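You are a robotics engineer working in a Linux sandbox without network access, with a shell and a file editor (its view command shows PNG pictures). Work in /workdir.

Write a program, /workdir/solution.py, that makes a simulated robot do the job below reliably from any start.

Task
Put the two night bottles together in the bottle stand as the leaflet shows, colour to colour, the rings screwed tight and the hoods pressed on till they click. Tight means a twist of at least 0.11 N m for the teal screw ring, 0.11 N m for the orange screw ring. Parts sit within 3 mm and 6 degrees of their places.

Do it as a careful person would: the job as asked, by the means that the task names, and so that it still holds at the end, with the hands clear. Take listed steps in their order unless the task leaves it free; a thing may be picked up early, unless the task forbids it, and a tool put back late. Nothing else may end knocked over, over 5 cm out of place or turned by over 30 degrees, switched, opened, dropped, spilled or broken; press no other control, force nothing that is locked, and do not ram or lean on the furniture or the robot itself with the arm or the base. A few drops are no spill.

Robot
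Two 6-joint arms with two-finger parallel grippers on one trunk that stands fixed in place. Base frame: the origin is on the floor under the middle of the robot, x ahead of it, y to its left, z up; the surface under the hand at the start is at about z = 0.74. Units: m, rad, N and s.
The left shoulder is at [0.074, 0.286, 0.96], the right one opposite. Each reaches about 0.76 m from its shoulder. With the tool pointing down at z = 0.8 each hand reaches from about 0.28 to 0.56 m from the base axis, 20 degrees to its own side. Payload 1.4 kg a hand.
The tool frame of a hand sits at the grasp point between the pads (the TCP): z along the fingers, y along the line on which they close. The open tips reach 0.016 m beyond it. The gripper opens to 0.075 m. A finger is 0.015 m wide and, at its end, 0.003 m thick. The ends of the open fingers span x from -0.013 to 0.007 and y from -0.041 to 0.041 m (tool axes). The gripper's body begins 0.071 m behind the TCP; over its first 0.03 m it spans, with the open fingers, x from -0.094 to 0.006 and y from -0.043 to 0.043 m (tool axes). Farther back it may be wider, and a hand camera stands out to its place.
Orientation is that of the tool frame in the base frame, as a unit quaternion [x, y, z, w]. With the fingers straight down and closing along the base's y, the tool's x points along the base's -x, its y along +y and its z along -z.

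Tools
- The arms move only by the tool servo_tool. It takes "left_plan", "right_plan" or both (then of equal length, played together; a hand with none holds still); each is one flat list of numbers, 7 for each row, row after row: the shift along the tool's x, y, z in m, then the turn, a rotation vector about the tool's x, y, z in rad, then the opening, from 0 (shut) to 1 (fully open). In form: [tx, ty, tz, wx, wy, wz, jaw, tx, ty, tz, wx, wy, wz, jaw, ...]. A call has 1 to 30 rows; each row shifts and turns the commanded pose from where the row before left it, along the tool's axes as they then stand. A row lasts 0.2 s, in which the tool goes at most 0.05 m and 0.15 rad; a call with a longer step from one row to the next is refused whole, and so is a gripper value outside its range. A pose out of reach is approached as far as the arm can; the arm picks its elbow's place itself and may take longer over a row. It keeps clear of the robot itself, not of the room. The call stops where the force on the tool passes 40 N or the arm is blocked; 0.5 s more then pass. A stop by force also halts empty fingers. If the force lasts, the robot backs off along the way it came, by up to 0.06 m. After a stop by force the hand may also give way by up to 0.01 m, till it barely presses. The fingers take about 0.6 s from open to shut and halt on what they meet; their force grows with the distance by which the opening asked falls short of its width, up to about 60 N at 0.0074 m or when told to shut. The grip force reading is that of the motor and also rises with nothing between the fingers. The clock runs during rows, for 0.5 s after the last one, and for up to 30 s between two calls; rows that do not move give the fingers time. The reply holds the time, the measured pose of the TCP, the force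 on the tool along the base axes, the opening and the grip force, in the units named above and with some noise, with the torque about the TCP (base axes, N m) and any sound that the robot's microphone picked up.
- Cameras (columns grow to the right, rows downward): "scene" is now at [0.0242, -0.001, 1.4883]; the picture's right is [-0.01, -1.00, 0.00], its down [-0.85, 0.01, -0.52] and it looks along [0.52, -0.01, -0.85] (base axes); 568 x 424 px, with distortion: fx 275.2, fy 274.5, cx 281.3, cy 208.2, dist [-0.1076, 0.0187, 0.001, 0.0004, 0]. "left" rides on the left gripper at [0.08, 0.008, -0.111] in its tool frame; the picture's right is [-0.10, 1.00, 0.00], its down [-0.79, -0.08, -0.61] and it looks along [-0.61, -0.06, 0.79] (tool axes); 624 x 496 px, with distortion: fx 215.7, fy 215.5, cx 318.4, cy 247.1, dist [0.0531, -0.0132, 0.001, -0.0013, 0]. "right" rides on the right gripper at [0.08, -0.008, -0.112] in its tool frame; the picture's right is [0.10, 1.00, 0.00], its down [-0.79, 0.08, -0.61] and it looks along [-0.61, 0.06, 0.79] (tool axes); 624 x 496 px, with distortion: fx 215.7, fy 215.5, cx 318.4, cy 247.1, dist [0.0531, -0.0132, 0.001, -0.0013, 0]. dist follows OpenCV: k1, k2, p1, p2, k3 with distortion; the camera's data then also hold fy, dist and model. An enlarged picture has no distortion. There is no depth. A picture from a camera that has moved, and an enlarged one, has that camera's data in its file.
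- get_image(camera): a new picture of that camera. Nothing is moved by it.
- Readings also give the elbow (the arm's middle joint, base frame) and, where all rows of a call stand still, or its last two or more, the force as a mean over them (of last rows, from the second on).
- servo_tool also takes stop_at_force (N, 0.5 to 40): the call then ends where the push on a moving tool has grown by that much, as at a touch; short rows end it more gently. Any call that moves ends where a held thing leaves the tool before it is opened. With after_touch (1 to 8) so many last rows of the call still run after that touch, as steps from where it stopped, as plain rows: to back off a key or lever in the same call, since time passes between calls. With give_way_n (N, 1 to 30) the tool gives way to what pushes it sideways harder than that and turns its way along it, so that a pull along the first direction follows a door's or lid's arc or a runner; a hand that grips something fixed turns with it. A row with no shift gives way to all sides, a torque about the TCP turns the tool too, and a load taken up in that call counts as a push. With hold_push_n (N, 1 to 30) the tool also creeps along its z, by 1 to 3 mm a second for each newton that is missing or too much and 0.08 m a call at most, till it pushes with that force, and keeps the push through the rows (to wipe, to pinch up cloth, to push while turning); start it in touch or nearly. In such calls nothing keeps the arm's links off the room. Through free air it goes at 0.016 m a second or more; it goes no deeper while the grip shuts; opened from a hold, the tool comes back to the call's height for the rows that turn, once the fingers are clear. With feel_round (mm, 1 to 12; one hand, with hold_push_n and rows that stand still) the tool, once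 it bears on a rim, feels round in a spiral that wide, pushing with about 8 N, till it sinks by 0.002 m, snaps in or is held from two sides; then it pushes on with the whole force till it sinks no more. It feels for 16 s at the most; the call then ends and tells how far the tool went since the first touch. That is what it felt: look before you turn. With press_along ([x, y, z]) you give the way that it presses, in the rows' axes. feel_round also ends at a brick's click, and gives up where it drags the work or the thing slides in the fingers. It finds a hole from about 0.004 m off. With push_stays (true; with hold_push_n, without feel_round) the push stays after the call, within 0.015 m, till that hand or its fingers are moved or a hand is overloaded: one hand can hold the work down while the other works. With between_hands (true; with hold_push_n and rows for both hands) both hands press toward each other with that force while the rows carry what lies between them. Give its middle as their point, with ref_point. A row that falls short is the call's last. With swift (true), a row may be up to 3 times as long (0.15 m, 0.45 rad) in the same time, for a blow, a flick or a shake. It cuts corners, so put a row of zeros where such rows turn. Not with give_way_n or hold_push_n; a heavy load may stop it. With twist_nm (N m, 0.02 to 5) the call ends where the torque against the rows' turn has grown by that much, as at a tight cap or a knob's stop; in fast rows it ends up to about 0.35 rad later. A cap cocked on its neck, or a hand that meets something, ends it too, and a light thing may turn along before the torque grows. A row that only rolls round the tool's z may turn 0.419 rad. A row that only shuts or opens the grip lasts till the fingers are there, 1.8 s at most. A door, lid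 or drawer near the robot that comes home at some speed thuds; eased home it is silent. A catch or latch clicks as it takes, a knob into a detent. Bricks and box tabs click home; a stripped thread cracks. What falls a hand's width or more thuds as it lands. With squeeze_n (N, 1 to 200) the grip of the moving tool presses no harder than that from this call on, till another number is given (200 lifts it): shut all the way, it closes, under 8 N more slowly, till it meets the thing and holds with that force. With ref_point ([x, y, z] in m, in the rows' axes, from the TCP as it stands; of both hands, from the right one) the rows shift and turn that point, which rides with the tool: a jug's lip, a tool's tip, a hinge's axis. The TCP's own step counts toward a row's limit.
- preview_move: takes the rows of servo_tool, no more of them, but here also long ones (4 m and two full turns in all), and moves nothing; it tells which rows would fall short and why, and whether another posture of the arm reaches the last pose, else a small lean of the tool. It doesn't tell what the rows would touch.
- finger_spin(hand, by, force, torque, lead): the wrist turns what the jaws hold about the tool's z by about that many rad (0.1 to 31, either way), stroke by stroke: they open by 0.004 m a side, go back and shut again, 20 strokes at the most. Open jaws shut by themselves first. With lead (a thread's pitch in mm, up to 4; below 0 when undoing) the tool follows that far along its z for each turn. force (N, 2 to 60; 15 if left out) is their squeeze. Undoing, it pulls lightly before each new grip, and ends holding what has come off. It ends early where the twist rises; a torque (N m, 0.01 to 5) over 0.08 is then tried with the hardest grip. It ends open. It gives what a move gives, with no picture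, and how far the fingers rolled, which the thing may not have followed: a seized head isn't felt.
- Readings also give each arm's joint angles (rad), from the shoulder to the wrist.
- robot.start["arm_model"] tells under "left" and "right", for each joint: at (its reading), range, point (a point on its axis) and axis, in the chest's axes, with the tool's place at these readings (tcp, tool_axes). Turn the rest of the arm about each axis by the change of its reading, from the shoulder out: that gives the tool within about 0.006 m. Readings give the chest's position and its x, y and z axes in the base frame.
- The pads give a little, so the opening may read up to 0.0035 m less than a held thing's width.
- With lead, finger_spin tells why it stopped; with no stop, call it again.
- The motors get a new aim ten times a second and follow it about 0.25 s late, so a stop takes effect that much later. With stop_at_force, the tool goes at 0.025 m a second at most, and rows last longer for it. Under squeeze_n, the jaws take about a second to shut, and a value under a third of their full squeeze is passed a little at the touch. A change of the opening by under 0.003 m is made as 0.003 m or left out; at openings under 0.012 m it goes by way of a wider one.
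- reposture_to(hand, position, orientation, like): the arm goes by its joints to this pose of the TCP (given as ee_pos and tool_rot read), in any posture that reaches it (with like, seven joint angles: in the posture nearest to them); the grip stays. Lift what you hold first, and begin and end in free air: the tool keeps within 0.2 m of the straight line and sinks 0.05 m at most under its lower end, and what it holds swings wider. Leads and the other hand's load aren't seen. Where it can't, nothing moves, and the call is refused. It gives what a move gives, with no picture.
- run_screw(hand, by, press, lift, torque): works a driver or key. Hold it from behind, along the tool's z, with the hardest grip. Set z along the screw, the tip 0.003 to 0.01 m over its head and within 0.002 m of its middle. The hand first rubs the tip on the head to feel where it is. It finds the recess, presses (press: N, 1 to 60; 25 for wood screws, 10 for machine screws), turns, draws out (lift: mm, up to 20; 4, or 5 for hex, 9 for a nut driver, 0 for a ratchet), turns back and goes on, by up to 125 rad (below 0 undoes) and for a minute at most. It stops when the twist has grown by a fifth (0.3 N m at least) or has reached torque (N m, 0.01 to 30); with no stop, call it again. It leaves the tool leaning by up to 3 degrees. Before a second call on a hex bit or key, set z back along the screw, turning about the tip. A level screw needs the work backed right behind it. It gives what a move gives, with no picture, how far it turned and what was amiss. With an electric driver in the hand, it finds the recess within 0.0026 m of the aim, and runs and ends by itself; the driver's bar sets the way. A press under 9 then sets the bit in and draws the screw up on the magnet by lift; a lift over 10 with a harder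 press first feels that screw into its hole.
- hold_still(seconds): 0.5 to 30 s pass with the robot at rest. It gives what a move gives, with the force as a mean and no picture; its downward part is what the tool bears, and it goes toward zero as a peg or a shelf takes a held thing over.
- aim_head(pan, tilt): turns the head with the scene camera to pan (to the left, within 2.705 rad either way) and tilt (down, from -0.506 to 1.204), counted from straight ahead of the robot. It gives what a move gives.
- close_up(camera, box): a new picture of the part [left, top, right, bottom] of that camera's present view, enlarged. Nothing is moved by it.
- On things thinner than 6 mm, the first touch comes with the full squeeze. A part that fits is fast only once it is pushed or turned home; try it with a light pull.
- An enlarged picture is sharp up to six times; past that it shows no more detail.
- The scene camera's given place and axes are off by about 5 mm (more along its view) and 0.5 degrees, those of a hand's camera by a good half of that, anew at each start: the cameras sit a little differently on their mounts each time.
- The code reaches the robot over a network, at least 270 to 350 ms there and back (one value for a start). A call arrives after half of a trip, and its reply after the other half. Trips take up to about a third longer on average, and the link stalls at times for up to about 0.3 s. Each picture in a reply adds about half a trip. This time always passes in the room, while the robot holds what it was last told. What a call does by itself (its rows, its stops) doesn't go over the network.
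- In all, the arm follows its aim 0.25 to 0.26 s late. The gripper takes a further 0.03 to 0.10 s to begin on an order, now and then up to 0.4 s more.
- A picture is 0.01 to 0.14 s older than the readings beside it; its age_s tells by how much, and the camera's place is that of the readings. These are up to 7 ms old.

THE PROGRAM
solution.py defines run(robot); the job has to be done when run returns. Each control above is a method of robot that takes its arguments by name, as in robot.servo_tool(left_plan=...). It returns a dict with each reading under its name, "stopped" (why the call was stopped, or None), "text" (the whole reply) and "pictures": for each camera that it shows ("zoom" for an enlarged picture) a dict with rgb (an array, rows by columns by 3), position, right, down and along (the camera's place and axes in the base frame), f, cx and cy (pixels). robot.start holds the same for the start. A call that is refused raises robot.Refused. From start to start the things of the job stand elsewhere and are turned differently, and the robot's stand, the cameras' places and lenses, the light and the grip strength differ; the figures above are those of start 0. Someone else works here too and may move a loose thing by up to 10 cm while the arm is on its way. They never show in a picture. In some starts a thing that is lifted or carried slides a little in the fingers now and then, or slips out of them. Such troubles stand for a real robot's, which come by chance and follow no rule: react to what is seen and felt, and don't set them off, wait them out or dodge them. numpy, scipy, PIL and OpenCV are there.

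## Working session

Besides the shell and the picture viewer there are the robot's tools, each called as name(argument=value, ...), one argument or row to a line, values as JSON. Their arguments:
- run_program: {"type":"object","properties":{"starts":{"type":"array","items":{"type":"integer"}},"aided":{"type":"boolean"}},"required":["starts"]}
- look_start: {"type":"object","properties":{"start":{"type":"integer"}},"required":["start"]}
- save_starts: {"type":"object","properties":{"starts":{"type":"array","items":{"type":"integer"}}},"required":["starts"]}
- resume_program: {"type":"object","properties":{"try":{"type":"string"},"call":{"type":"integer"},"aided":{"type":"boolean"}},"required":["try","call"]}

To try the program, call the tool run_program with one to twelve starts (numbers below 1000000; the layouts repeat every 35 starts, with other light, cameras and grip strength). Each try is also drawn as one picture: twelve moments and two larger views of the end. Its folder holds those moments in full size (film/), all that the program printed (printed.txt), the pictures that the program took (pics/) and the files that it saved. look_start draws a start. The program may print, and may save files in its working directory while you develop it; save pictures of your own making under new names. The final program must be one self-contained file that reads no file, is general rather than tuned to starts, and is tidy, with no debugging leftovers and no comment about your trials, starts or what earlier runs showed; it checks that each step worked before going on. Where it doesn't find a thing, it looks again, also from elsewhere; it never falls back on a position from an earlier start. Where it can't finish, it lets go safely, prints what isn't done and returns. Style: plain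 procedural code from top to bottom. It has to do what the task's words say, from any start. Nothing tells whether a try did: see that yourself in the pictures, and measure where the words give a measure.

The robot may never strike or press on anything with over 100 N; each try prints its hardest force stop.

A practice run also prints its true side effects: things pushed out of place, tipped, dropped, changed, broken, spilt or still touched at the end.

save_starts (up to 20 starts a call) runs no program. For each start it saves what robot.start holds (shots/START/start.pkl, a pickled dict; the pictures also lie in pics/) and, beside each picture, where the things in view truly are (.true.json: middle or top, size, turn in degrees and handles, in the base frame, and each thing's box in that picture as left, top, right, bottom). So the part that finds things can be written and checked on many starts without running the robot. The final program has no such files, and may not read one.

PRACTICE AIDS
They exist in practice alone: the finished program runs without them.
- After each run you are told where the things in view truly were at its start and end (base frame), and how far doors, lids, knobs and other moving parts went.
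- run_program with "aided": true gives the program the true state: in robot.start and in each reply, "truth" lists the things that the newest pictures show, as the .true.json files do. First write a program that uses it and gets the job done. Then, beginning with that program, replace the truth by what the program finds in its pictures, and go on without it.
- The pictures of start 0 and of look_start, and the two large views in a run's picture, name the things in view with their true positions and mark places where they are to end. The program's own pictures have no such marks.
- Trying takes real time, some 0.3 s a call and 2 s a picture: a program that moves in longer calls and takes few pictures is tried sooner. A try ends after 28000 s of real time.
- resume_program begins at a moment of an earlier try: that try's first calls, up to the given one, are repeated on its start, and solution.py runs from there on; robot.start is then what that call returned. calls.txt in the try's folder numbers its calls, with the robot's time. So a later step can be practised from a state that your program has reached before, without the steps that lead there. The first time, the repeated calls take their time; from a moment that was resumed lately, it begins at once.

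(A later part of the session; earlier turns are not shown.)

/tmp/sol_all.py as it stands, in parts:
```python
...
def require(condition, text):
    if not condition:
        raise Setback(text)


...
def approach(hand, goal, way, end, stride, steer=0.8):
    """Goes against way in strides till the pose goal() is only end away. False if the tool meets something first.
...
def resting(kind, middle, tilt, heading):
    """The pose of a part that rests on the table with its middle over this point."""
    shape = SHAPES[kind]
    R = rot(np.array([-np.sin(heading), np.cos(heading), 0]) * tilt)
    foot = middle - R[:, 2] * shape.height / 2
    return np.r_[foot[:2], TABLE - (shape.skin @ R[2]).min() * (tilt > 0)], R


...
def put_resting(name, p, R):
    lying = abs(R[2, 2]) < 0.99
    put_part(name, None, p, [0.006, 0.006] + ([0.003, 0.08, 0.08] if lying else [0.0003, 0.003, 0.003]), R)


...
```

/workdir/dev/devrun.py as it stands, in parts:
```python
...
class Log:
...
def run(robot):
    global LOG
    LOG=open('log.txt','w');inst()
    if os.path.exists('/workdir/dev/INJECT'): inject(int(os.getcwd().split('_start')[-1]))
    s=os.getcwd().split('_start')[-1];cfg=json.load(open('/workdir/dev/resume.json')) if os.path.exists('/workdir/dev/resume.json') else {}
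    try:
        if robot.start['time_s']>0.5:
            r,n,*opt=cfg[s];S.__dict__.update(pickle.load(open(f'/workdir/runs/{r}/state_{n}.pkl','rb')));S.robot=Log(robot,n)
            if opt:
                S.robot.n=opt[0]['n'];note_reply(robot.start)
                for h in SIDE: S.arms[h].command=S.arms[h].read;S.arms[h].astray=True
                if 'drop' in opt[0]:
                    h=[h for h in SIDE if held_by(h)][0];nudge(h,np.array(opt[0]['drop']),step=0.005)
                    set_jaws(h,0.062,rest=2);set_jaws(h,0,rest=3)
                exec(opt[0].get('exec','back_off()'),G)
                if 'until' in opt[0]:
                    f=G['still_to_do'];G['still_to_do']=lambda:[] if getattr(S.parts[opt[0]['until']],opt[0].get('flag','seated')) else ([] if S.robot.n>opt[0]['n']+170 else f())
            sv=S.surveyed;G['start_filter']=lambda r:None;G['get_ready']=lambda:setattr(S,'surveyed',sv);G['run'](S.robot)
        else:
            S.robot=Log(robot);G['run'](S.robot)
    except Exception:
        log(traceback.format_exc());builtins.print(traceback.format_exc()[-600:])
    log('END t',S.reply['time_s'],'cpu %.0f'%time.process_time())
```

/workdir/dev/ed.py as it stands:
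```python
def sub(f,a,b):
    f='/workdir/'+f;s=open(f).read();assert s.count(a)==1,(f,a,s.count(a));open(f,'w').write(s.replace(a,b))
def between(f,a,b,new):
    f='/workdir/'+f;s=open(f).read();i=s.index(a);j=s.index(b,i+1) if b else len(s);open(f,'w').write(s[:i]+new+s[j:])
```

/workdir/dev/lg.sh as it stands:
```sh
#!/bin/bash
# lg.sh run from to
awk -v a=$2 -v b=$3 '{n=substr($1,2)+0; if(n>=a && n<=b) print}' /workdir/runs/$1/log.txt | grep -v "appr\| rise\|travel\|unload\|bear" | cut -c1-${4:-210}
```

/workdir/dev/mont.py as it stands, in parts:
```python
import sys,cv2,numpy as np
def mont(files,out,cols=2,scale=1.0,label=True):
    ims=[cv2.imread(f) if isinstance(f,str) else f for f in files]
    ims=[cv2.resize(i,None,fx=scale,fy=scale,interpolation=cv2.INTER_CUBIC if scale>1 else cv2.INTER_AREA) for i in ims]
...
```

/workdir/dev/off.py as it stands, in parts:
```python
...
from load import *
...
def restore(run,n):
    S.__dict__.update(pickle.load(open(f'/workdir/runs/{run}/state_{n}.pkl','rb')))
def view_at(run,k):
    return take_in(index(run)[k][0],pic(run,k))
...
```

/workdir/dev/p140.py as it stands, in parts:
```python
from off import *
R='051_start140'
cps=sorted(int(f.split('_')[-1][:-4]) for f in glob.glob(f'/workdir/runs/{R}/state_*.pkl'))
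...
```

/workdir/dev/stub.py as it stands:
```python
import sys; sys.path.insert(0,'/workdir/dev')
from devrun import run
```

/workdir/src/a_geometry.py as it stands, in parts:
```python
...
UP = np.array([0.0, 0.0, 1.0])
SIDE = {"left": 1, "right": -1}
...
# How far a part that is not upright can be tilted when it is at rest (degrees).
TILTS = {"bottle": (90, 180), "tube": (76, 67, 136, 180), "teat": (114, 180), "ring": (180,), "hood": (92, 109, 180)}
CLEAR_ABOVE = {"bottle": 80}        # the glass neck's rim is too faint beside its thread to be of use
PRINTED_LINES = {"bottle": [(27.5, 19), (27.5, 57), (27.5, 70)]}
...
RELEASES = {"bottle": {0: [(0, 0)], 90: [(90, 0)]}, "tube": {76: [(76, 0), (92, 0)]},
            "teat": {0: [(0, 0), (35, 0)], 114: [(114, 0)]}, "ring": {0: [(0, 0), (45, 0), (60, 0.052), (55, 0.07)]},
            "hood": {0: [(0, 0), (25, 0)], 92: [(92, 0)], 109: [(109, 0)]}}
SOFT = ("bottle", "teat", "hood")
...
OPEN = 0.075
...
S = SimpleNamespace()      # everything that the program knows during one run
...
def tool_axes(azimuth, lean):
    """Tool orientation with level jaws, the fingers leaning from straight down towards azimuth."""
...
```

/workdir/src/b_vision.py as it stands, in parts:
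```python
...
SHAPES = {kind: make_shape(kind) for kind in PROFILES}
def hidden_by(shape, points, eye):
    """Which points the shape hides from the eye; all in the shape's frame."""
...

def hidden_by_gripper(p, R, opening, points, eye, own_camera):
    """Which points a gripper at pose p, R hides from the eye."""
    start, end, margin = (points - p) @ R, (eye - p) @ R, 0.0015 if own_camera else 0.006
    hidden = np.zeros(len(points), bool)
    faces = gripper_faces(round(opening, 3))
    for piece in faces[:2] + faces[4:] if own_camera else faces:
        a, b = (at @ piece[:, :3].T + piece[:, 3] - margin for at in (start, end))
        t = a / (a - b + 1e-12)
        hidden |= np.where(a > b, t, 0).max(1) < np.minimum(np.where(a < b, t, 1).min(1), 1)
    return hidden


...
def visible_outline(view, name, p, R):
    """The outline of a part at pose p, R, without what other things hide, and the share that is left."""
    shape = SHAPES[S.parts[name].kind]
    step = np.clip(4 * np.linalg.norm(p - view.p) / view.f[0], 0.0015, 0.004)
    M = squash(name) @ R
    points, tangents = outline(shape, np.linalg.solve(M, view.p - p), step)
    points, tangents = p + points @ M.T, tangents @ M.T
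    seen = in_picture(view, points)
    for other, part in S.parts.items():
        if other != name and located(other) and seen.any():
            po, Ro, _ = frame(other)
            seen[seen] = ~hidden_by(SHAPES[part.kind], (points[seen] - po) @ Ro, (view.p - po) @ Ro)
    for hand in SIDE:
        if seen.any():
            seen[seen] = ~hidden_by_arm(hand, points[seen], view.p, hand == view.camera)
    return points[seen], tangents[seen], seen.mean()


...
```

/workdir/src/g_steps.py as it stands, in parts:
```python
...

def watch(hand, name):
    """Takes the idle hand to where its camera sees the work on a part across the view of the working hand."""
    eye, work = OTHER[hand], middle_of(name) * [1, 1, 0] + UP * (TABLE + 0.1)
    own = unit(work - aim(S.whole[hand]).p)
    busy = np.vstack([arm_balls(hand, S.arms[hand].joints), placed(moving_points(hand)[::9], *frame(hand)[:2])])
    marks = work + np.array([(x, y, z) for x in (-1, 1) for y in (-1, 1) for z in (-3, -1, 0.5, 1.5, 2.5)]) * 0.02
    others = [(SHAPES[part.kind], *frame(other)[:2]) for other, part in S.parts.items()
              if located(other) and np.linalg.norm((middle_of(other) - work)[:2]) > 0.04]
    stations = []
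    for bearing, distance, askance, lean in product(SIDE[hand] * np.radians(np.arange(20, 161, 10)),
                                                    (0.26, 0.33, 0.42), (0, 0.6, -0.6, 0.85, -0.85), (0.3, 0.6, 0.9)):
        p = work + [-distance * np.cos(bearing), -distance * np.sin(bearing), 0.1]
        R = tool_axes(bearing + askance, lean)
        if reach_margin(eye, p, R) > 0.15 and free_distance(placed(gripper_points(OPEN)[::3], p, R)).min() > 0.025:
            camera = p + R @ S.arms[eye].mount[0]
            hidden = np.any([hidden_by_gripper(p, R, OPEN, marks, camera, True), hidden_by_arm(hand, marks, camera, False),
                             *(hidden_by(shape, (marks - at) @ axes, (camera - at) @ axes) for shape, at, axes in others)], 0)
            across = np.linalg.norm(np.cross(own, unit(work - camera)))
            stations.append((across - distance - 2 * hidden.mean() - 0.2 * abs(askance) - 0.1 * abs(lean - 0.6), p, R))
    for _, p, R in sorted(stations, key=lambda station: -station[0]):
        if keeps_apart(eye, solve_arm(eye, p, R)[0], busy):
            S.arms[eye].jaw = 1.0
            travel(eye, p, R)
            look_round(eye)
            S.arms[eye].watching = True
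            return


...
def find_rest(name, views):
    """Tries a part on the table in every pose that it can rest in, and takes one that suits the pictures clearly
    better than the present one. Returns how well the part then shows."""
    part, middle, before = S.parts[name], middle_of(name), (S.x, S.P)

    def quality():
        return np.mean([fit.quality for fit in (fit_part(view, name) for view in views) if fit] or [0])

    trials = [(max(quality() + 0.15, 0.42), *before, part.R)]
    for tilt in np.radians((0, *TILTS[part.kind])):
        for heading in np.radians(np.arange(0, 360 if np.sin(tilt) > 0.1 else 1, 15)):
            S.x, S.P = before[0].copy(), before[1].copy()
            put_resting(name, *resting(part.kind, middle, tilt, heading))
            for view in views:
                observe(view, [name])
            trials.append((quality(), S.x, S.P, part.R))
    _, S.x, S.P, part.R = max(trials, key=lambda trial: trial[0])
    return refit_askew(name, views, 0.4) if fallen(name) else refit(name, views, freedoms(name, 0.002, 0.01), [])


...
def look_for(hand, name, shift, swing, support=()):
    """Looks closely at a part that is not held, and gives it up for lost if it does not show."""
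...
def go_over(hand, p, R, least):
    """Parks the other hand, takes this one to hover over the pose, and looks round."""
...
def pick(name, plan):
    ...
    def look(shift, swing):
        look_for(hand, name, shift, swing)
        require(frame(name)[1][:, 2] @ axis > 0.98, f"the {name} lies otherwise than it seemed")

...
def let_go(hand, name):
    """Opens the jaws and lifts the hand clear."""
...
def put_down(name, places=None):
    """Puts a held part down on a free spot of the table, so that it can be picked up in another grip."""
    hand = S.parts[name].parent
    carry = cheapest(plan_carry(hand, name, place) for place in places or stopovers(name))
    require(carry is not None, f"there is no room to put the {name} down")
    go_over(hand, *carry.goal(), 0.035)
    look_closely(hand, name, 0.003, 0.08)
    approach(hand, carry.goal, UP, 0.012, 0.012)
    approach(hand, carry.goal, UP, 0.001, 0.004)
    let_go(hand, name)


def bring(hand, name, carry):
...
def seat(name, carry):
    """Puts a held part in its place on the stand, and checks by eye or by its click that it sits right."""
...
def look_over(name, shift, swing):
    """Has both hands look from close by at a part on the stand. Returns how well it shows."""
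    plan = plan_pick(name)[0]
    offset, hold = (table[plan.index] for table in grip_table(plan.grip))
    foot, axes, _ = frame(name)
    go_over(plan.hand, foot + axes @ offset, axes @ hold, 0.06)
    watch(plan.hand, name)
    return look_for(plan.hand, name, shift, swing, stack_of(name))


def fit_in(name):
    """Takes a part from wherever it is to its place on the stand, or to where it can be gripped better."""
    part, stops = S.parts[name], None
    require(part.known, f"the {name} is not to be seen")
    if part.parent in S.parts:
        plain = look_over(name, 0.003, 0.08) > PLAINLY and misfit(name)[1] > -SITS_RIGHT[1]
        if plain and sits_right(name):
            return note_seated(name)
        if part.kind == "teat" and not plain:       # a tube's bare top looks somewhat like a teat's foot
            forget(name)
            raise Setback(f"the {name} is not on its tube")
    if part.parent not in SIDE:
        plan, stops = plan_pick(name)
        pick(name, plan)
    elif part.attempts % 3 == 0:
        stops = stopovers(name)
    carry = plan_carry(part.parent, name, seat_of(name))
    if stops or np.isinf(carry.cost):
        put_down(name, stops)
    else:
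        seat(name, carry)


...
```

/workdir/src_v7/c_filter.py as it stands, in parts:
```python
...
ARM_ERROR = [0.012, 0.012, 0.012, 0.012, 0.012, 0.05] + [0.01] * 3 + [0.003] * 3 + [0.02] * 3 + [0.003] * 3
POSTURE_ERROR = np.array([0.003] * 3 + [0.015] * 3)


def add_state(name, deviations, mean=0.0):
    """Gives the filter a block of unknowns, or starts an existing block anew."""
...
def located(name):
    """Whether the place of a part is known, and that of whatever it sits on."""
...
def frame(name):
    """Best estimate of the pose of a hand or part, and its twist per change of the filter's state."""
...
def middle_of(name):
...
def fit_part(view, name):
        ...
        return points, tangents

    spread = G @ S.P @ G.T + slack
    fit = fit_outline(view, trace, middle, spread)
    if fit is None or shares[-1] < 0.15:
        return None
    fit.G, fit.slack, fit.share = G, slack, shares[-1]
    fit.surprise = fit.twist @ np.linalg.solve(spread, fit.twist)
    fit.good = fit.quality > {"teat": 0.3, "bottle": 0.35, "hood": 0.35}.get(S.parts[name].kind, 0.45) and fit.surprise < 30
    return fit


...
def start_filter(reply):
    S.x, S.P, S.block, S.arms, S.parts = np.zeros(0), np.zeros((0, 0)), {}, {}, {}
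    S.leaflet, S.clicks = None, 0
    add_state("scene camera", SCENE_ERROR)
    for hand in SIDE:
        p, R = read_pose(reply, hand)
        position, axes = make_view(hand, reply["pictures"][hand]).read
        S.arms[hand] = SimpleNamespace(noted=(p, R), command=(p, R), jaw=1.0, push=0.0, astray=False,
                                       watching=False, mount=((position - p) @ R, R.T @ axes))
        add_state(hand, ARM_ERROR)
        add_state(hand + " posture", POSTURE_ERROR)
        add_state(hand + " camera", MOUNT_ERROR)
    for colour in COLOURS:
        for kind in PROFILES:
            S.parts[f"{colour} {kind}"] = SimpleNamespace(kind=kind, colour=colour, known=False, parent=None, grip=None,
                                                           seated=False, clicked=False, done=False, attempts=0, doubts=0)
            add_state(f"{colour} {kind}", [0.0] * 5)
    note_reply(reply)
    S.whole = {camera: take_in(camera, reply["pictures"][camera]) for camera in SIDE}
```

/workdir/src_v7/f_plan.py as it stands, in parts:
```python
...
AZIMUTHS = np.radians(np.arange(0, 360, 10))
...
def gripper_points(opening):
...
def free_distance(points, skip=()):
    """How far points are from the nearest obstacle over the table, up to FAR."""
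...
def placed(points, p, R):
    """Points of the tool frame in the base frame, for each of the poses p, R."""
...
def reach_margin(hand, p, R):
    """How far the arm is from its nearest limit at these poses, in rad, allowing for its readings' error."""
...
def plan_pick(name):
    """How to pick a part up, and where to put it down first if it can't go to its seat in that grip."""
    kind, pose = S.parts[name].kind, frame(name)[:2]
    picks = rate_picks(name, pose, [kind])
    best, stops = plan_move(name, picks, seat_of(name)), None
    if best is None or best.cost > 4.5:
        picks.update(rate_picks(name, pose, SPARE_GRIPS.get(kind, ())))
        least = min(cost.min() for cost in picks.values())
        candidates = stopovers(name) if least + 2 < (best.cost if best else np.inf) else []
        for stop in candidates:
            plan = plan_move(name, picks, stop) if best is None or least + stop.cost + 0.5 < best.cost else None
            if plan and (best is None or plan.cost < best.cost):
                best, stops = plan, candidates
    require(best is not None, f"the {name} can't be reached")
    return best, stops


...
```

View /tmp/m.png

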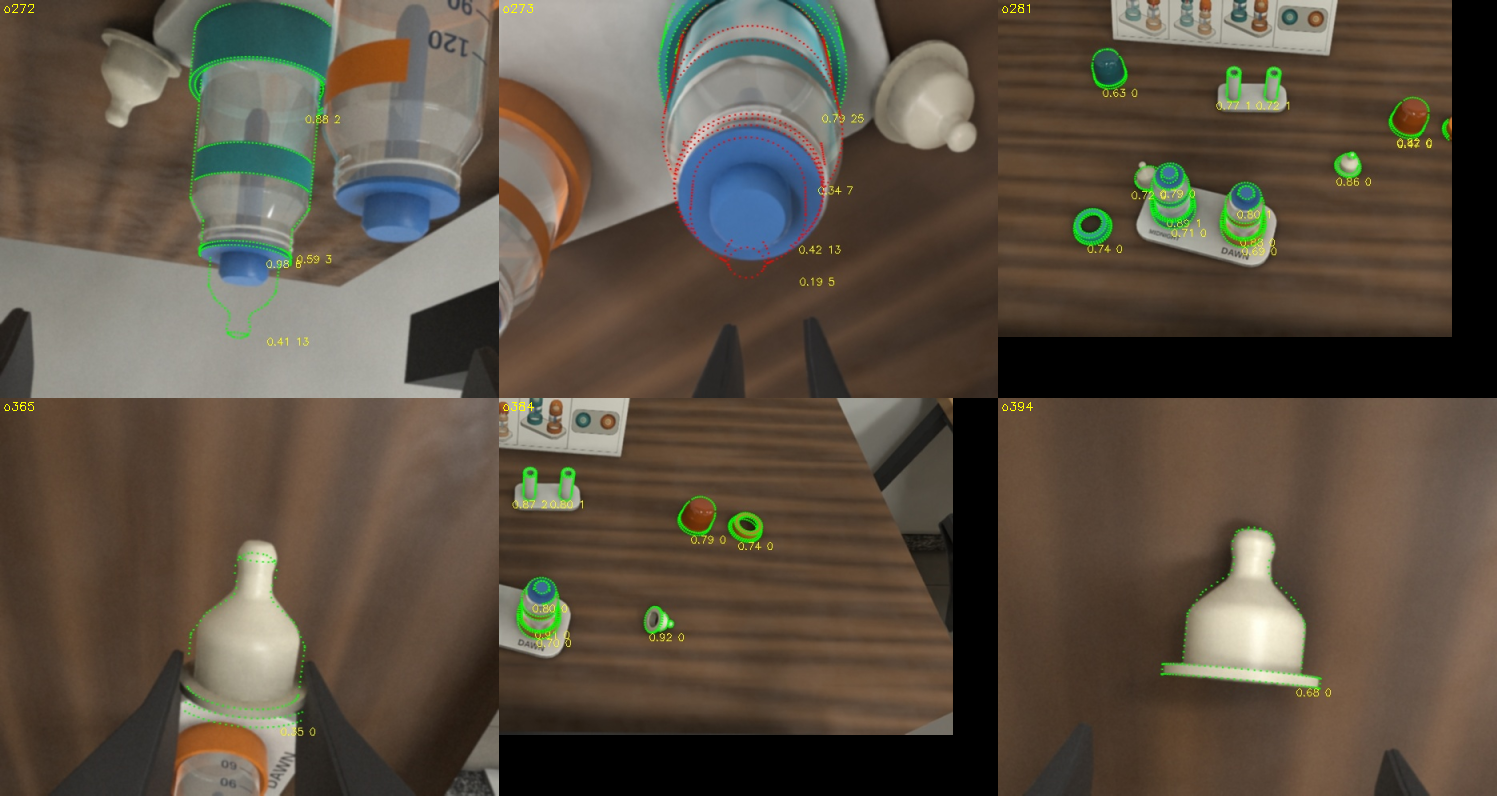

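```bash
cd /workdir/dev; python - <<'E'
from ed import *
f='src/a_geometry.py'
sub(f,'"teat": (114, 180)','"teat": (116, 180)')
sub(f,'''"teat": {0: [(0, 0), (35, 0)], 114: [(114, 0)]}, "ring": {0: [(0, 0), (45, 0), (60, 0.052), (55, 0.07)]},
            "hood"''','''"teat": {0: [(0, 0), (35, 0), (46, 0)], 116: [(116, 0)]},
            "ring": {0: [(0, 0), (45, 0), (60, 0.052), (55, 0.07)]},
            "hood"''')
sub(f,'''CLEAR_ABOVE =''','''PROPPED = 20                        # the tilt of a part that has one side on the edge of a plate
CLEAR_ABOVE =''')
f='src/c_filter.py'
sub(f,'''    fit.good = fit.quality > {"teat": 0.3, "bottle": 0.35, "hood": 0.35}.get(S.parts[name].kind, 0.45) and fit.surprise < 30
''','''    fit.good = fit.quality > LEAST_QUALITY.get(S.parts[name].kind, 0.45) and fit.surprise < 30
''')
sub(f,'''POSTURE_ERROR = np.array([0.003] * 3 + [0.015] * 3)
''','''POSTURE_ERROR = np.array([0.003] * 3 + [0.015] * 3)
# The share of its outline that must lie on edges for a part with faint creases to count as seen.
LEAST_QUALITY = {"teat": 0.3, "bottle": 0.35, "hood": 0.35, "tube": 0.4}
''')
sub(f,'''            S.parts[f"{colour} {kind}"] = SimpleNamespace(kind=kind, colour=colour, known=False, parent=None, grip=None,
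                                                           seated=False, clicked=False, done=False, attempts=0, doubts=0)
''','''            S.parts[f"{colour} {kind}"] = SimpleNamespace(
                kind=kind, colour=colour, known=False, parent=None, grip=None, seated=False, clicked=False, done=False,
                attempts=0, doubts=0, put_downs=0)
''')
f='src/f_plan.py'
sub(f,'''    if best is None or best.cost > 4.5:
''','''    if best is None or best.cost > 4.5 + 4 * S.parts[name].put_downs:
''')
sub(f,'''    require(best is not None, f"the {name} can't be reached")
    return best, stops
''','''    return best, stops
''')
sub(f,'''    """How to pick a part up, and where to put it down first if it can't go to its seat in that grip."""''',
'''    """How to pick a part up (None: no way), and where to put it down first if that grip won't do for its seat."""''')
f='src/g_steps.py'
sub(f,'''    for tilt in np.radians((0, *TILTS[part.kind])):
        for heading in np.radians(np.arange(0, 360 if''','''    for tilt in np.radians((0, PROPPED, *TILTS[part.kind])):
        for heading in np.radians(np.arange(0, 360 if''')
sub(f,'''        look_for(hand, name, shift, swing)
        require(frame(name)[1][:, 2] @ axis''','''        (look_closely if below else look_for)(hand, name, shift, swing)
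        require(frame(name)[1][:, 2] @ axis''')
sub(f,'''    approach(hand, carry.goal, UP, 0.001, 0.004)
    let_go(hand, name)
''','''    approach(hand, carry.goal, UP, 0.001, 0.004)
    let_go(hand, name)
    S.parts[name].put_downs += 1
''')
sub(f,'''    plan = plan_pick(name)[0]
    offset, hold''','''    plan = plan_pick(name)[0]
    require(plan is not None, f"the {name} can't be reached")
    offset, hold''')
sub(f,'''def fit_in(name):''','''def look_down_on(name):
    """Has a hand look from close by at a part on the table that seems to offer no grip."""
    p, R, _ = frame(name)
    marks, stations = p + SHAPES[S.parts[name].kind].skin[::29] @ R.T, []
    for hand, azimuth, lean in product(SIDE, AZIMUTHS, (-0.4, 0.0)):
        R, (offset, turn) = tool_axes(azimuth, lean), S.arms[hand].mount
        p = middle_of(name) - 0.16 * R @ turn[:, 2]
        if has_room(hand, p, R):
            stations.append((hidden_by_others(name, marks, p + R @ offset).mean() - 0.2 * reach_margin(hand, p, R),
                             hand, p, R))
    require(stations, f"the {name} can't be reached")
    _, hand, p, R = min(stations, key=lambda station: station[0])
    S.arms[hand].jaw = 1.0
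    go_over(hand, p, R, 0)
    look_for(hand, name, 0.004, 0.08)


def fit_in(name):''')
sub(f,'''        plan, stops = plan_pick(name)
        pick(name, plan)
''','''        plan, stops = plan_pick(name)
        if plan is None:
            look_down_on(name)
            plan, stops = plan_pick(name)
        require(plan is not None, f"the {name} can't be reached")
        pick(name, plan)
''')
sub(f,'''        if reach_margin(eye, p, R) > 0.15 and free_distance(placed(gripper_points(OPEN)[::3], p, R)).min() > 0.025:
''','''        if has_room(eye, p, R):
''')
sub(f,'''def watch(hand, name):''','''def has_room(hand, p, R):
    """Whether an open hand can stand at this pose with ease."""
    return reach_margin(hand, p, R) > 0.15 and free_distance(placed(gripper_points(OPEN)[::3], p, R)).min() > 0.025


def watch(hand, name):''')
f='src/b_vision.py'
sub(f,'''    for other, part in S.parts.items():
        if other != name and located(other) and seen.any():
            po, Ro, _ = frame(other)
            seen[seen] = ~hidden_by(SHAPES[part.kind], (points[seen] - po) @ Ro, (view.p - po) @ Ro)
''','''    seen[seen] = ~hidden_by_others(name, points[seen], view.p)
''')
sub(f,'''def hidden_by_gripper(''','''def hidden_by_others(name, points, eye):
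    """Which points the parts other than this one hide from the eye."""
    hidden = np.zeros(len(points), bool)
    for other, part in S.parts.items():
        if other != name and located(other) and not hidden.all():
            p, R, _ = frame(other)
            hidden[~hidden] = hidden_by(SHAPES[part.kind], (points[~hidden] - p) @ R, (eye - p) @ R)
    return hidden


def hidden_by_gripper(''')
sub('dev/off.py','''state_{n}.pkl','rb')))''','''state_{n}.pkl','rb')))
    for p in S.parts.values(): p.__dict__.setdefault('put_downs',0)''')
sub('dev/devrun.py','''S.robot=Log(robot,n)
''','''S.robot=Log(robot,n);[p.__dict__.setdefault('put_downs',0) for p in S.parts.values()]
''')
E
cat dropsim.py; python p140.py | head -4
```

```text
"""planner-only simulation: a part is dropped on its way; can it be brought to its seat?"""
from plan2 import *
import load
def scenario(seed,kind):
    rng=np.random.default_rng(seed*7+len(kind));s=int(rng.integers(35));c=COLOURS[rng.integers(2)];n=f'{c} {kind}'
    upto(s,n)
    if c=='orange':
        o=f'teal {kind}';put_part(o,seat_of(o).base,UP*SEATS[kind][1],[.001]*5);S.parts[o].seated=True
    a,b=middle_of(n),frame(f'{c} socket')[0]
    tilts={'bottle':(0,90,90,90),'tube':(76,76,67,136),'teat':(0,114,114,114),'ring':(0,180),'hood':(0,92,92,109,109,180)}[kind]
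    for _ in range(200):
        t=tilts[rng.integers(len(tilts))];h=rng.uniform(0,2*np.pi)
        m=a+(b-a)*rng.uniform(0,1)+np.r_[rng.normal(0,.04,2),0]
        p,R=resting(kind,m,np.radians(t),h)
        if free_distance((p+SHAPES[kind].skin[::7]@R.T).astype(np.float32),[n]).min()>0.001: break
    put_resting(n,p,R);return s,n
def state(n):
    a=frame(n)[1][:,2];m=middle_of(n);return '(%.2f,%.2f t%d h%d)'%(m[0],m[1],round(np.degrees(np.arccos(a[2]))),np.degrees(np.arctan2(a[1],a[0])))
def chain(n):
    kind=S.parts[n].kind;out=[state(n)]
    for step in range(4):
        try: plan,stops=plan_pick(n)
        except Setback: return False,out+['UNREACHABLE']
        out.append('%s %s L%d c%.1f'%(plan.hand[0],plan.grip,round(np.degrees(GRIPS[plan.grip][3][plan.index[0]])),plan.cost))
        if not stops: return True,out
        hand=plan.hand;off,hold=(t[plan.index] for t in grip_table(plan.grip));foot,axes,_=frame(n)
        note_pose(hand,foot+axes@off,axes@hold);S.reply[hand+'_opening']=GRIPS[plan.grip][1];take_hold(hand,n,plan.grip)
        carry=cheapest(plan_carry(hand,n,pl) for pl in stops)
        if carry is None: return False,out+['NOROOM']
        p,R=carry.place.pose();held=round(np.degrees(np.arccos(np.clip(R[2,2],-1,1))))
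        tilt=[t for t,w in RELEASES[kind].items() if held in [x[0] for x in w]][0]
        put_resting(n,*resting(kind,p+R[:,2]*SHAPES[kind].height/2,np.radians(tilt),np.arctan2(R[1,2],R[0,2])));out.append('held%d '%held+state(n))
    return False,out+['LOOP']
if __name__=='__main__':
    for kind in sys.argv[1].split(','):
        ok=0;seeds=range(int(sys.argv[2]),int(sys.argv[3])) if len(sys.argv)<5 else map(int,sys.argv[4].split(','));N=0
        for seed in seeds:
            s,n=scenario(seed,kind);t=time.process_time();r,out=chain(n);ok+=r;N+=1
            print('OK  ' if r else 'FAIL',kind,seed,'lay',s,n[0],' > '.join(out),'%.0fs'%(time.process_time()-t),flush=True)
        print('==',kind,ok,'of',N,flush=True)
teal teat [ 0.3598 -0.2207  0.7515] [-0.0329 -0.8965 -0.4418]
  to teal teat (np.float64(12.1), 'right', np.float64(90.0), np.int64(27)) least pick 1.4349250403205223
  to orange teat None least pick 1.4349250403205223
  seat costs {'left': [1.2, 0.7, 0.3, 0.2, 0.3, 0.5, 0.7, 0.9, 1.1, 1.2, 1.5, 1.9, 2.5, inf], 'right': [1.5, 1.2, 8.5, inf, 0.7, 0.6, 0.7, 0.9, 1.1, 1.2, 1.5, 1.9, 2.5, 10.7]}
```

```bash
cd /workdir/dev; python - <<'E'
from ed import *
f='dev/dropsim.py'
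sub(f,"(0,114,114,114)","(0,116,116,116)")
sub(f,"""        try: plan,stops=plan_pick(n)
        except Setback: return False,out+['UNREACHABLE']
""","""        S.parts[n].put_downs=step;plan,stops=plan_pick(n)
        if plan is None: return False,out+['UNREACHABLE']
""")
E
(timeout 550 python dropsim.py teat 0 40 > /tmp/d1.txt 2>&1 &) ; cat > p140b.py <<'E'
from off import *
import load
G=load.__dict__
R='051_start140';restore(R,433)
n='teal teat';S.parts[n].put_downs=0
plan,stops=plan_pick(n);print(plan, stops is not None)
for s in (stops or [])[:0]: print(s)
n='orange teat';print(plan_pick(n)[0])
G['go_over']=lambda *a:print('go',a[0],a[1],a[2][:,2]);G['look_for']=lambda *a:None
t=time.time();look_down_on(n);print(time.time()-t)
put_resting(n,*resting('teat',np.array([.451,.126,.76]),np.radians(20),0.6));print(plan_pick(n)[0])
E
python p140b.py; sleep 240; cat /tmp/d1.txt | cut -c1-200
```

```text
namespace(cost=np.float64(5.408173725273321), hand='right', grip='teat', opening=np.float64(0.056), index=(np.int64(13), np.int64(27))) True
None
go left [0.4146 0.1986 0.8818] [ 0. -0. -1.]
0.21624493598937988
namespace(cost=np.float64(1.2392328237867931), hand='left', grip='teat', opening=np.float64(0.056), index=(np.int64(3), np.int64(3)))
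OK   teat 0 lay 25 o (0.28,0.33 t116 h-8) > l teat L90 c4.4 > held46 (0.52,0.30 t0 h0) > l teat L10 c0.5 31s
FAIL teat 1 lay 4 t (0.63,-0.01 t116 h-143) > UNREACHABLE 0s
OK   teat 2 lay 31 t (0.53,0.44 t0 h0) > l teat L20 c0.8 0s
OK   teat 3 lay 17 t (0.42,0.17 t116 h77) > l teat L90 c4.3 0s
OK   teat 4 lay 30 t (0.41,-0.11 t116 h135) > r teat L90 c4.6 16s
OK   teat 5 lay 34 o (0.31,0.03 t0 h0) > l teat L0 c0.9 1s
OK   teat 6 lay 17 o (0.43,-0.10 t0 h0) > r teat L28 c1.4 1s
OK   teat 7 lay 26 t (0.41,0.43 t116 h134) > l teat L90 c5.1 14s
OK   teat 8 lay 6 t (0.46,-0.14 t116 h7) > r teat's rim L115 c19.5 > held116 (0.46,0.00 t116 h59) > l teat L90 c5.8 > held46 (0.46,0.00 t0 h0) > r teat L0 c0.7 31s
OK   teat 9 lay 27 t (0.51,0.05 t116 h-174) > l teat's rim L-105 c5.9 > held116 (0.30,0.22 t116 h90) > l teat L90 c4.2 11s
OK   teat 10 lay 6 o (0.41,0.05 t116 h1) > l teat L90 c12.4 > held46 (0.44,0.16 t0 h0) > l teat L10 c0.5 23s
OK   teat 11 lay 2 t (0.57,0.28 t0 h0) > l teat L20 c0.9 0s
OK   teat 12 lay 17 t (0.46,0.15 t116 h-112) > l teat's rim L-115 c6.0 > held116 (0.34,0.18 t116 h-120) > l teat L90 c4.3 21s
OK   teat 13 lay 15 o (0.52,-0.06 t116 h58) > r teat's rim L135 c5.8 > held116 (0.32,-0.30 t116 h59) > r teat L90 c4.1 15s
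OK   teat 14 lay 15 t (0.44,0.26 t116 h-63) > l teat's rim L115 c5.3 > held116 (0.32,0.22 t116 h-59) > l teat L90 c4.4 14s
OK   teat 15 lay 19 o (0.44,0.27 t116 h-89) > l teat L90 c6.6 > held46 (0.48,0.38 t0 h0) > l teat L10 c0.5 20s
OK   teat 16 lay 8 t (0.34,-0.22 t116 h-83) > r teat L90 c6.1 > held46 (0.42,-0.40 t0 h0) > r teat L0 c0.3 27s
OK   teat 17 lay 0 o (0.50,-0.15 t116 h79) > r teat L90 c6.7 > held46 (0.40,-0.34 t0 h0) > r teat L10 c0.4 11s
OK   teat 18 lay 25 t (0.39,0.03 t116 h110) > r teat's rim L-115 c6.3 > held116 (0.36,-0.36 t116 h90) > r teat L90 c5.0 17s
OK   teat 19 lay 17 o (0.46,-0.08 t0 h0) > r teat L28 c1.4 1s
OK   teat 20 lay 10 o (0.59,0.33 t116 h107) > l teat L90 c5.5 > held46 (0.38,0.34 t0 h0) > l teat L0 c0.3 24s
OK   teat 21 lay 25 t (0.33,0.00 t116 h2) > r teat's rim L115 c6.6 > held116 (0.30,-0.24 t116 h59) > r teat L90 c4.9 32s
OK   teat 22 lay 14 o (0.43,-0.22 t0 h0) > r teat L0 c0.6 1s
OK   teat 23 lay 20 t (0.40,0.04 t0 h0) > l teat L10 c0.5 1s
OK   teat 24 lay 11 t (0.55,-0.18 t116 h-148) > r teat's rim L-105 c6.5 > held116 (0.30,-0.30 t116 h90) > r teat L90 c4.3 13s
OK   teat 25 lay 34 o (0.27,0.03 t0 h0) > l teat L0 c0.9 1s
OK   teat 26 lay 0 o (0.43,-0.11 t0 h0) > r teat L10 c0.5 1s
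OK   teat 27 lay 22 o (0.38,0.21 t116 h-106) > l teat's rim L125 c5.7 > held116 (0.30,-0.12 t116 h-59) > r teat L90 c4.5 15s
OK   teat 28 lay 1 o (0.40,-0.13 t0 h0) > r teat L20 c1.0 1s
OK   teat 29 lay 3 t (0.47,-0.20 t116 h-166) > r teat's rim L-115 c8.9 > held116 (0.38,0.24 t116 h0) > l teat L90 c5.1 16s
OK   teat 30 lay 0 t (0.57,0.20 t116 h-13) > l teat's foot L145 c15.0 > held116 (0.32,-0.22 t116 h-59) > r teat L90 c5.0 > held46 (0.38,-0.34 t0 h0) > r teat L20 c1.0 22s
```

```bash
cd /workdir; rm dev/INJECT; cp dev/stub.py solution.py; echo '{"140":["051_start140",329],"150":["051_start150",220]}' > dev/resume.json; tail -12 /tmp/d1.txt | cut -c1-170
```

```text
OK   teat 19 lay 17 o (0.46,-0.08 t0 h0) > r teat L28 c1.4 1s
OK   teat 20 lay 10 o (0.59,0.33 t116 h107) > l teat L90 c5.5 > held46 (0.38,0.34 t0 h0) > l teat L0 c0.3 24s
OK   teat 21 lay 25 t (0.33,0.00 t116 h2) > r teat's rim L115 c6.6 > held116 (0.30,-0.24 t116 h59) > r teat L90 c4.9 32s
OK   teat 22 lay 14 o (0.43,-0.22 t0 h0) > r teat L0 c0.6 1s
OK   teat 23 lay 20 t (0.40,0.04 t0 h0) > l teat L10 c0.5 1s
OK   teat 24 lay 11 t (0.55,-0.18 t116 h-148) > r teat's rim L-105 c6.5 > held116 (0.30,-0.30 t116 h90) > r teat L90 c4.3 13s
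OK   teat 25 lay 34 o (0.27,0.03 t0 h0) > l teat L0 c0.9 1s
OK   teat 26 lay 0 o (0.43,-0.11 t0 h0) > r teat L10 c0.5 1s
OK   teat 27 lay 22 o (0.38,0.21 t116 h-106) > l teat's rim L125 c5.7 > held116 (0.30,-0.12 t116 h-59) > r teat L90 c4.5 15s
OK   teat 28 lay 1 o (0.40,-0.13 t0 h0) > r teat L20 c1.0 1s
OK   teat 29 lay 3 t (0.47,-0.20 t116 h-166) > r teat's rim L-115 c8.9 > held116 (0.38,0.24 t116 h0) > l teat L90 c5.1 16s
OK   teat 30 lay 0 t (0.57,0.20 t116 h-13) > l teat's foot L145 c15.0 > held116 (0.32,-0.22 t116 h-59) > r teat L90 c5.0 > held46 (0.38,-0.34 t0 h0) > r teat L20 c1.0 22s
```

resume_program(
  try="051_start150",
  call=220,
  aided=true,
)

```text
start 150: the program ran to its end; ended at 1572 s after 517 calls; force stops 0; side effects: none; picture: runs/052_start150/film.png
truly, at the start (base frame, m): bottle stand middle [0.329, 0.048, 0.758], turned 174.0 degrees; teal wide bottle middle [0.518, 0.193, 0.79], turned 55.0 degrees; vent tube middle [0.386, -0.124, 0.779], turned 174.0 degrees; wide teat middle [0.612, 0.348, 0.759], turned 131.0 degrees; orange wide bottle middle [0.569, -0.112, 0.79], turned -149.0 degrees; vent tube middle [0.626, -0.202, 0.779], turned 175.0 degrees; wide teat middle [0.712, -0.2, 0.759], turned -147.0 degrees; teal screw ring middle [0.301, 0.201, 0.748], turned 6.0 degrees; teal bottle hood middle [0.524, 0.276, 0.767], turned 176.0 degrees; orange screw ring middle [0.469, -0.205, 0.748], turned 165.0 degrees; orange bottle hood middle [0.45, -0.304, 0.767], turned 176.0 degrees; tube holder middle [0.57, 0.05, 0.777], turned -90.0 degrees
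truly, at the end (base frame, m): bottle stand middle [0.329, 0.049, 0.758], turned 174.0 degrees; teal wide bottle middle [0.384, 0.037, 0.802], turned 11.0 degrees; vent tube middle [0.275, 0.049, 0.825], turned -174.0 degrees; wide teat middle [0.275, 0.049, 0.873], turned 28.0 degrees; orange wide bottle middle [0.274, 0.05, 0.802], turned -115.0 degrees; vent tube middle [0.385, 0.037, 0.825], turned -157.0 degrees; teal screw ring middle [0.384, 0.037, 0.852], turned 0.0 degrees; teal bottle hood middle [0.384, 0.037, 0.874], turned 136.0 degrees; orange screw ring middle [0.274, 0.05, 0.852], turned 109.0 degrees; orange bottle hood middle [0.274, 0.05, 0.874], turned -124.0 degrees
#737 Both bottles are put together.
```

resume_program(
  try="051_start140",
  call=329,
  aided=true,
)

```text
start 140: the program ran to its end; ended at 2237 s after 596 calls; force stops 0; side effects: none; picture: runs/053_start140/film.png
truly, at the start (base frame, m): bottle stand middle [0.371, 0.025, 0.758], turned -105.0 degrees; teal wide bottle middle [0.509, -0.089, 0.79], turned 102.0 degrees; vent tube middle [0.451, -0.321, 0.779], turned 59.0 degrees; wide teat middle [0.541, 0.184, 0.759], turned -144.0 degrees; orange wide bottle middle [0.607, -0.188, 0.79], turned -50.0 degrees; vent tube middle [0.692, -0.36, 0.779], turned -168.0 degrees; wide teat middle [0.48, -0.208, 0.759], turned -129.0 degrees; teal screw ring middle [0.363, 0.203, 0.748], turned 88.0 degrees; teal bottle hood middle [0.676, 0.214, 0.767], turned 79.0 degrees; orange screw ring middle [0.554, -0.413, 0.748], turned -81.0 degrees; orange bottle hood middle [0.572, -0.324, 0.767], turned 85.0 degrees
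truly, at the end (base frame, m): bottle stand middle [0.371, 0.025, 0.758], turned -105.0 degrees; teal wide bottle middle [0.393, 0.077, 0.802], turned 99.0 degrees; vent tube middle [0.361, -0.03, 0.825], turned 82.0 degrees; wide teat middle [0.361, -0.03, 0.873], turned 37.0 degrees; orange wide bottle middle [0.362, -0.03, 0.802], turned -36.0 degrees; vent tube middle [0.393, 0.077, 0.825], turned -141.0 degrees; teal screw ring middle [0.393, 0.077, 0.852], turned -47.0 degrees; teal bottle hood middle [0.393, 0.077, 0.874], turned 58.0 degrees; orange screw ring middle [0.362, -0.03, 0.852], turned -137.0 degrees; orange bottle hood middle [0.362, -0.03, 0.874], turned 125.0 degrees
#339 the teal teat is not where it should be
#402 no longer in the same place: orange teat
#421 the orange teat is not where it should be
#431 no longer in the same place: orange teat
#442 the orange teat is not where it should be
#500 the orange teat is not where it should be
#515 the orange teat lies otherwise than it seemed
#925 Both bottles are put together.
```

```bash
cd /workdir; cp dev/solution_v7.py solution.py; dev/lg.sh 053_start140 329 560 190 | grep -E "found|PRINT|pick|put_down|look |CHECKP|check (left|right)" | cut -c1-190
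```

```text
#329 CHECKPOINT next teal teat t 749.4 cpu 1
#335   found orange teat [472.4, -75.1, 752.7] tilt 114 true [473, -82, 753] t116 est-true [-0.6, 6.9, -0.3]
#338  check left thoo:0.49/0 trin:0.75/1 tbot:0.65/1 ttea:0.33/0 tsoc:0.69/0 osle:0.70/2 tsle:0.67/0 missing []
#339  look 0.0 teal teat ttea:0.10/0! x  [4.2, 1.0] true [451, 126, 765] t20 est-true [-28.9, -25.2, -9.8]
#339 PRINT the teal teat is not where it should be
#341 CHECKPOINT next teal teat t 797.8 cpu 25
#346   found teal teat [431.4, 122.5, 759.0] tilt 179 true [451, 126, 765] t20 est-true [-19.6, -3.5, -6.0]
#347 pick orange teat left teat lean 90 az 220 cost 6.8 open 40.6
#350  check left otea:0.82/2 tsle:0.75/3 osle:0.74/4 tbot:0.80/0 osoc:0.58/0 tsoc:0.68/1 ttea:0.46/0 ohoo:0.58/12 trin:0.66/0 orin:0.70/0 ttub:0.74/2 missing []
#356  look 0.6468021618745541 orange teat otea:0.65/0 x  [-0.7, 0.1] true [473, -82, 753] t116 est-true [-1.3, 7.4, -0.8]
#359  look 0.6881261143365069 orange teat otea:0.69/0 x  [-0.6, -0.0] true [473, -82, 753] t116 est-true [-1.4, 7.3, -0.9]
#363  look 0.7129164306973075 orange teat otea:0.71/0 x  [-3.3, -1.2] true [475, -84, 752] t115 est-true [-2.6, 8.3, -0.3]
#374 put_down orange teat
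#377  check left trin:0.81/0 ttea:0.11/0! thoo:0.72/2 osle:0.68/6 tsle:0.71/1 missing []
#378  look 0.6764558112373945 orange teat otea:0.68/0 x [10.2, 0.0, 8.0] [0.0, -1.1] true [422, 356, 883] t45 est-true [-2.5, 1.9, 2.1]
#394 CHECKPOINT next teal teat t 937.7 cpu 52
#399   found orange teat [404.2, 360.7, 759.0] tilt 0 true [406, 357, 759] t0 est-true [-1.8, 3.7, -0.0]
#400 pick teal teat left teat lean 0 az 10 cost 0.4 open 56.0
#402  check left ttea:0.77/0 trin:0.78/0 otea:0.24/2! tsoc:0.79/0 osle:0.53/1 tsle:0.83/1 missing ['orange teat']
#402 PRINT no longer in the same place: orange teat
#404 CHECKPOINT next teal teat t 959.1 cpu 58
#409   found orange teat [431.1, 123.1, 759.0] tilt 179 true [451, 126, 765] t20 est-true [-19.9, -2.9, -6.0]
#412  check left trin:0.78/1 tbot:0.65/0 otea:0.37/1 tsoc:0.64/0 thoo:0.55/0 missing []
#413  look 0.6294472021507489 orange teat otea:0.63/0 x  [-4.8, 2.3] true [451, 126, 765] t20 est-true [-43.2, -35.6, 2.8]
#413 pick orange teat left teat lean 0 az 30 cost 14.0 open 56.0
#415  check left tbot:0.50/1 obot:0.81/0 tsoc:0.61/0 osoc:0.62/1 trin:0.76/0 osle:0.78/2 ttea:0.81/0 tsle:0.61/2 ttub:0.74/1 otub:0.58/0 missing []
#421  look 0.0 orange teat  x  [-4.8, 2.3] true [451, 126, 765] t20 est-true [-43.2, -35.6, 2.8]
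#421 PRINT the orange teat is not where it should be
#423 CHECKPOINT next teal teat t 1013.8 cpu 77
#428   found orange teat [454.7, 134.0, 751.4] tilt 119 true [451, 126, 765] t20 est-true [3.7, 8.0, -13.6]
#429 pick teal teat left teat lean 0 az 10 cost 0.4 open 56.0
#431  check left ttea:0.78/0 trin:0.76/0 tsoc:0.84/0 otea:0.17/7! osle:0.63/1 tsle:0.88/0 missing ['orange teat']
#431 PRINT no longer in the same place: orange teat
#433 CHECKPOINT next teal teat t 1037.7 cpu 86
#438   found orange teat [431.8, 124.6, 759.0] tilt 179 true [451, 126, 765] t20 est-true [-19.2, -1.4, -6.0]
#441  check left trin:0.79/1 tbot:0.74/0 otea:0.26/0! tsoc:0.67/0 thoo:0.55/1 missing []
#442  look 0.0 orange teat otea:0.18/6! x  [1.8, 2.1] true [451, 126, 765] t20 est-true [-27.0, -20.5, -14.8]
#442 PRINT the orange teat is not where it should be
#444 CHECKPOINT next teal teat t 1070.1 cpu 103
#449   found orange teat [432.2, 125.4, 759.0] tilt 179 true [451, 126, 765] t20 est-true [-18.8, -0.6, -6.0]
#450 pick teal teat left teat lean 0 az 10 cost 0.4 open 56.0
#452  check left ttea:0.77/0 trin:0.79/0 otea:0.19/12! tsoc:0.83/0 osle:0.57/0 tsle:0.86/1 missing []
#458  look 0.6100865040140047 teal teat ttea:0.61/0 x  [0.1, 0.3] true [406, 357, 759] t0 est-true [-0.8, 5.9, 0.1]
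#461  look 0.6085754549509156 teal teat ttea:0.61/0 x  [0.2, 1.4] true [406, 357, 759] t0 est-true [-1.1, 5.6, 0.4]
#464  look 0.6261434398061967 teal teat ttea:0.63/0 x  [0.2, 1.5] true [406, 357, 759] t0 est-true [-1.1, 5.5, 0.4]
#471  check left tbot:0.82/2 obot:0.77/0 tsoc:0.62/1 trin:0.73/0 otea:0.22/0! osoc:0.65/0 thoo:0.58/1 orin:0.61/3 ttub:0.88/3 otub:0.78/0 missing []
#473  check right obot:0.76/0 osoc:0.74/1 tbot:0.88/0 tsoc:0.78/0 trin:0.57/0 tsle:0.68/1 osle:0.75/1 thoo:0.71/2 otub:0.76/1 ttub:0.77/1 missing []
#475  look 0.8386268569100317 teal teat tsoc:0.93/4 tbot:0.75/1 ttub:0.52/5 ttea:0.84/0 | tsoc:0.87/6 tbot:0.81/3 ttub:0.56/13 ttea:0.65/0 x [1.2, -0.1, 20.9] [0.2, -1.3] true [392, 85, 899]
#478  look 0.8320767879777035 teal teat tsoc:0.90/2 tbot:0.75/2 ttub:0.50/3 ttea:0.83/0 | tsoc:0.87/5 tbot:0.79/0 ttub:0.58/11 ttea:0.66/0 x [1.2, -0.1, 20.9] [0.3, -1.6] true [396, 80, 899]
#488  look 0.8143042387964712 teal teat tsoc:0.92/3 tbot:0.74/1 ttub:0.71/1 ttea:0.81/0 | tsoc:0.89/1 tbot:0.79/0 ttub:0.89/1 ttea:0.62/0 x [1.3, -0.0, 19.9] [0.3, -2.7] true [391, 79, 875] 
#492  look 0.6836887486195998 teal teat tsoc:0.92/2 tbot:0.72/2 ttub:0.92/2 ttea:0.68/0 | tsoc:0.89/3 tbot:0.76/0 ttub:0.84/8 ttea:0.59/1 x [-0.8, 0.3, 101.1] [0.0, 0.2] true [391, 78, 873] 
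#492 CHECKPOINT next orange teat t 1166.8 cpu 118
#492 pick orange teat left teat's rim lean 135 az 120 cost 32.2 open 64.0
#495  check left tbot:0.72/1 obot:0.97/1 tsoc:0.63/1 osoc:0.72/0 otea:0.33/0 osle:0.64/4 trin:0.72/1 ttea:0.72/1 ttub:0.83/0 missing []
#500  look 0.0 orange teat otea:0.07/0! x  [-29.1, 9.4] true [451, 126, 765] t20 est-true [-14.0, -15.9, -11.0]
#500 PRINT the orange teat is not where it should be
#502 CHECKPOINT next orange teat t 1218.7 cpu 142
#507   found orange teat [454.3, 136.1, 751.4] tilt 119 true [451, 126, 765] t20 est-true [3.3, 10.1, -13.6]
#508 pick orange teat left teat lean 90 az 20 cost 13.0 open 40.6
#510  check left tbot:0.77/0 otea:0.40/0 tsoc:0.65/2 trin:0.73/0 obot:0.77/0 osoc:0.57/0 osle:0.63/2 tsle:0.55/0 ohoo:0.53/2 ttea:0.65/1 ttub:0.65/0 otub:0.91/0 missing []
#515  look 0.5829774125652392 orange teat otea:0.58/0 x  [2.5, 2.3] true [451, 126, 765] t20 est-true [-0.4, 7.9, -0.8]
#515 PRINT the orange teat lies otherwise than it seemed
#517 CHECKPOINT next orange teat t 1286.7 cpu 182
#522 pick orange teat left teat lean 20 az 70 cost 1.5 open 56.0
#524  check left tbot:0.82/0 tsoc:0.62/2 otea:0.70/0 osle:0.61/0 trin:0.70/0 thoo:0.60/5 ttea:0.69/0 missing []
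#530  look 0.5539862819563252 orange teat otea:0.55/0 x  [1.6, 2.1] true [451, 126, 765] t20 est-true [-1.2, 8.0, -0.7]
#533  look 0.5382408799773513 orange teat otea:0.54/0 x  [1.4, 2.1] true [451, 126, 765] t20 est-true [-1.2, 8.0, -0.8]
#537  look 0.5318781867127902 orange teat otea:0.53/0 x  [1.4, 2.2] true [451, 126, 765] t20 est-true [-1.2, 8.0, -0.8]
#550  check left tbot:0.78/2 obot:0.82/0 tsoc:0.70/0 osoc:0.71/1 osle:0.52/0 tsle:0.53/0 ohoo:0.63/1 ttea:0.62/2 otub:0.63/0 missing []
#552  check right obot:0.64/0 osoc:0.79/2 tbot:0.81/0 tsle:0.68/0 tsoc:0.52/0 osle:0.69/0 trin:0.55/2 thoo:0.74/2 otub:0.69/1 ttea:0.47/0 missing []
#554  look 0.7524635458745398 orange teat osoc:0.85/6 obot:0.50/2 otub:0.51/5 otea:0.75/0 | obot:0.70/5 otub:0.54/1 otea:0.65/0 x [4.3, -0.0, 21.0] [0.1, 0.7] true [365, -22, 899] t1 est-tru
#556  look 0.8001504781843931 orange teat osoc:0.84/2 obot:0.50/1 otub:0.78/3 otea:0.80/0 | obot:0.69/1 otub:0.50/0 otea:0.68/0 x [4.3, 0.0, 20.8] [0.1, 0.6] true [364, -22, 899] t1 est-true
```

```bash
cd /workdir; cat dev/build.py; python dev/build.py; wc -l solution.py; awk 'length>120 {print FILENAME": "FNR": "length}' solution.py; python -m pyflakes solution.py 2>&1 | head; grep -n -i -E "open\(|pickle|json|truth|start [0-9]|trial[^s\[]|debug|TODO" solution.py | head -20; diff <(cat src_v7/*.py) <(cat src/*.py) | grep -c '^[<>]'
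```

```text
import glob,re
parts=[open(f).read().strip("\n") for f in sorted(glob.glob("/workdir/src/*.py"))]
text="\n\n\n".join(parts)+"\n"
open("/workdir/solution.py","w").write(text)
compile(text,"solution.py","exec")
print(len(text.split("\n")), max(map(len,text.split("\n"))))
2005 126
2004 solution.py
solution.py: 284: 121
solution.py: 678: 123
solution.py: 1477: 123
solution.py: 1478: 126
python3.13: No module named pyflakes
1399:    _, fits, S.x, S.P = max(trials, key=lambda trial: trial[0])
1523:        if len(trials) > 1 and max(trial[0] for trial in trials) > enough:
1525:    _, quality, *best = max(trials, key=lambda trial: trial[0])
1555:    _, S.x, S.P, part.R = max(trials, key=lambda trial: trial[0])
159
```

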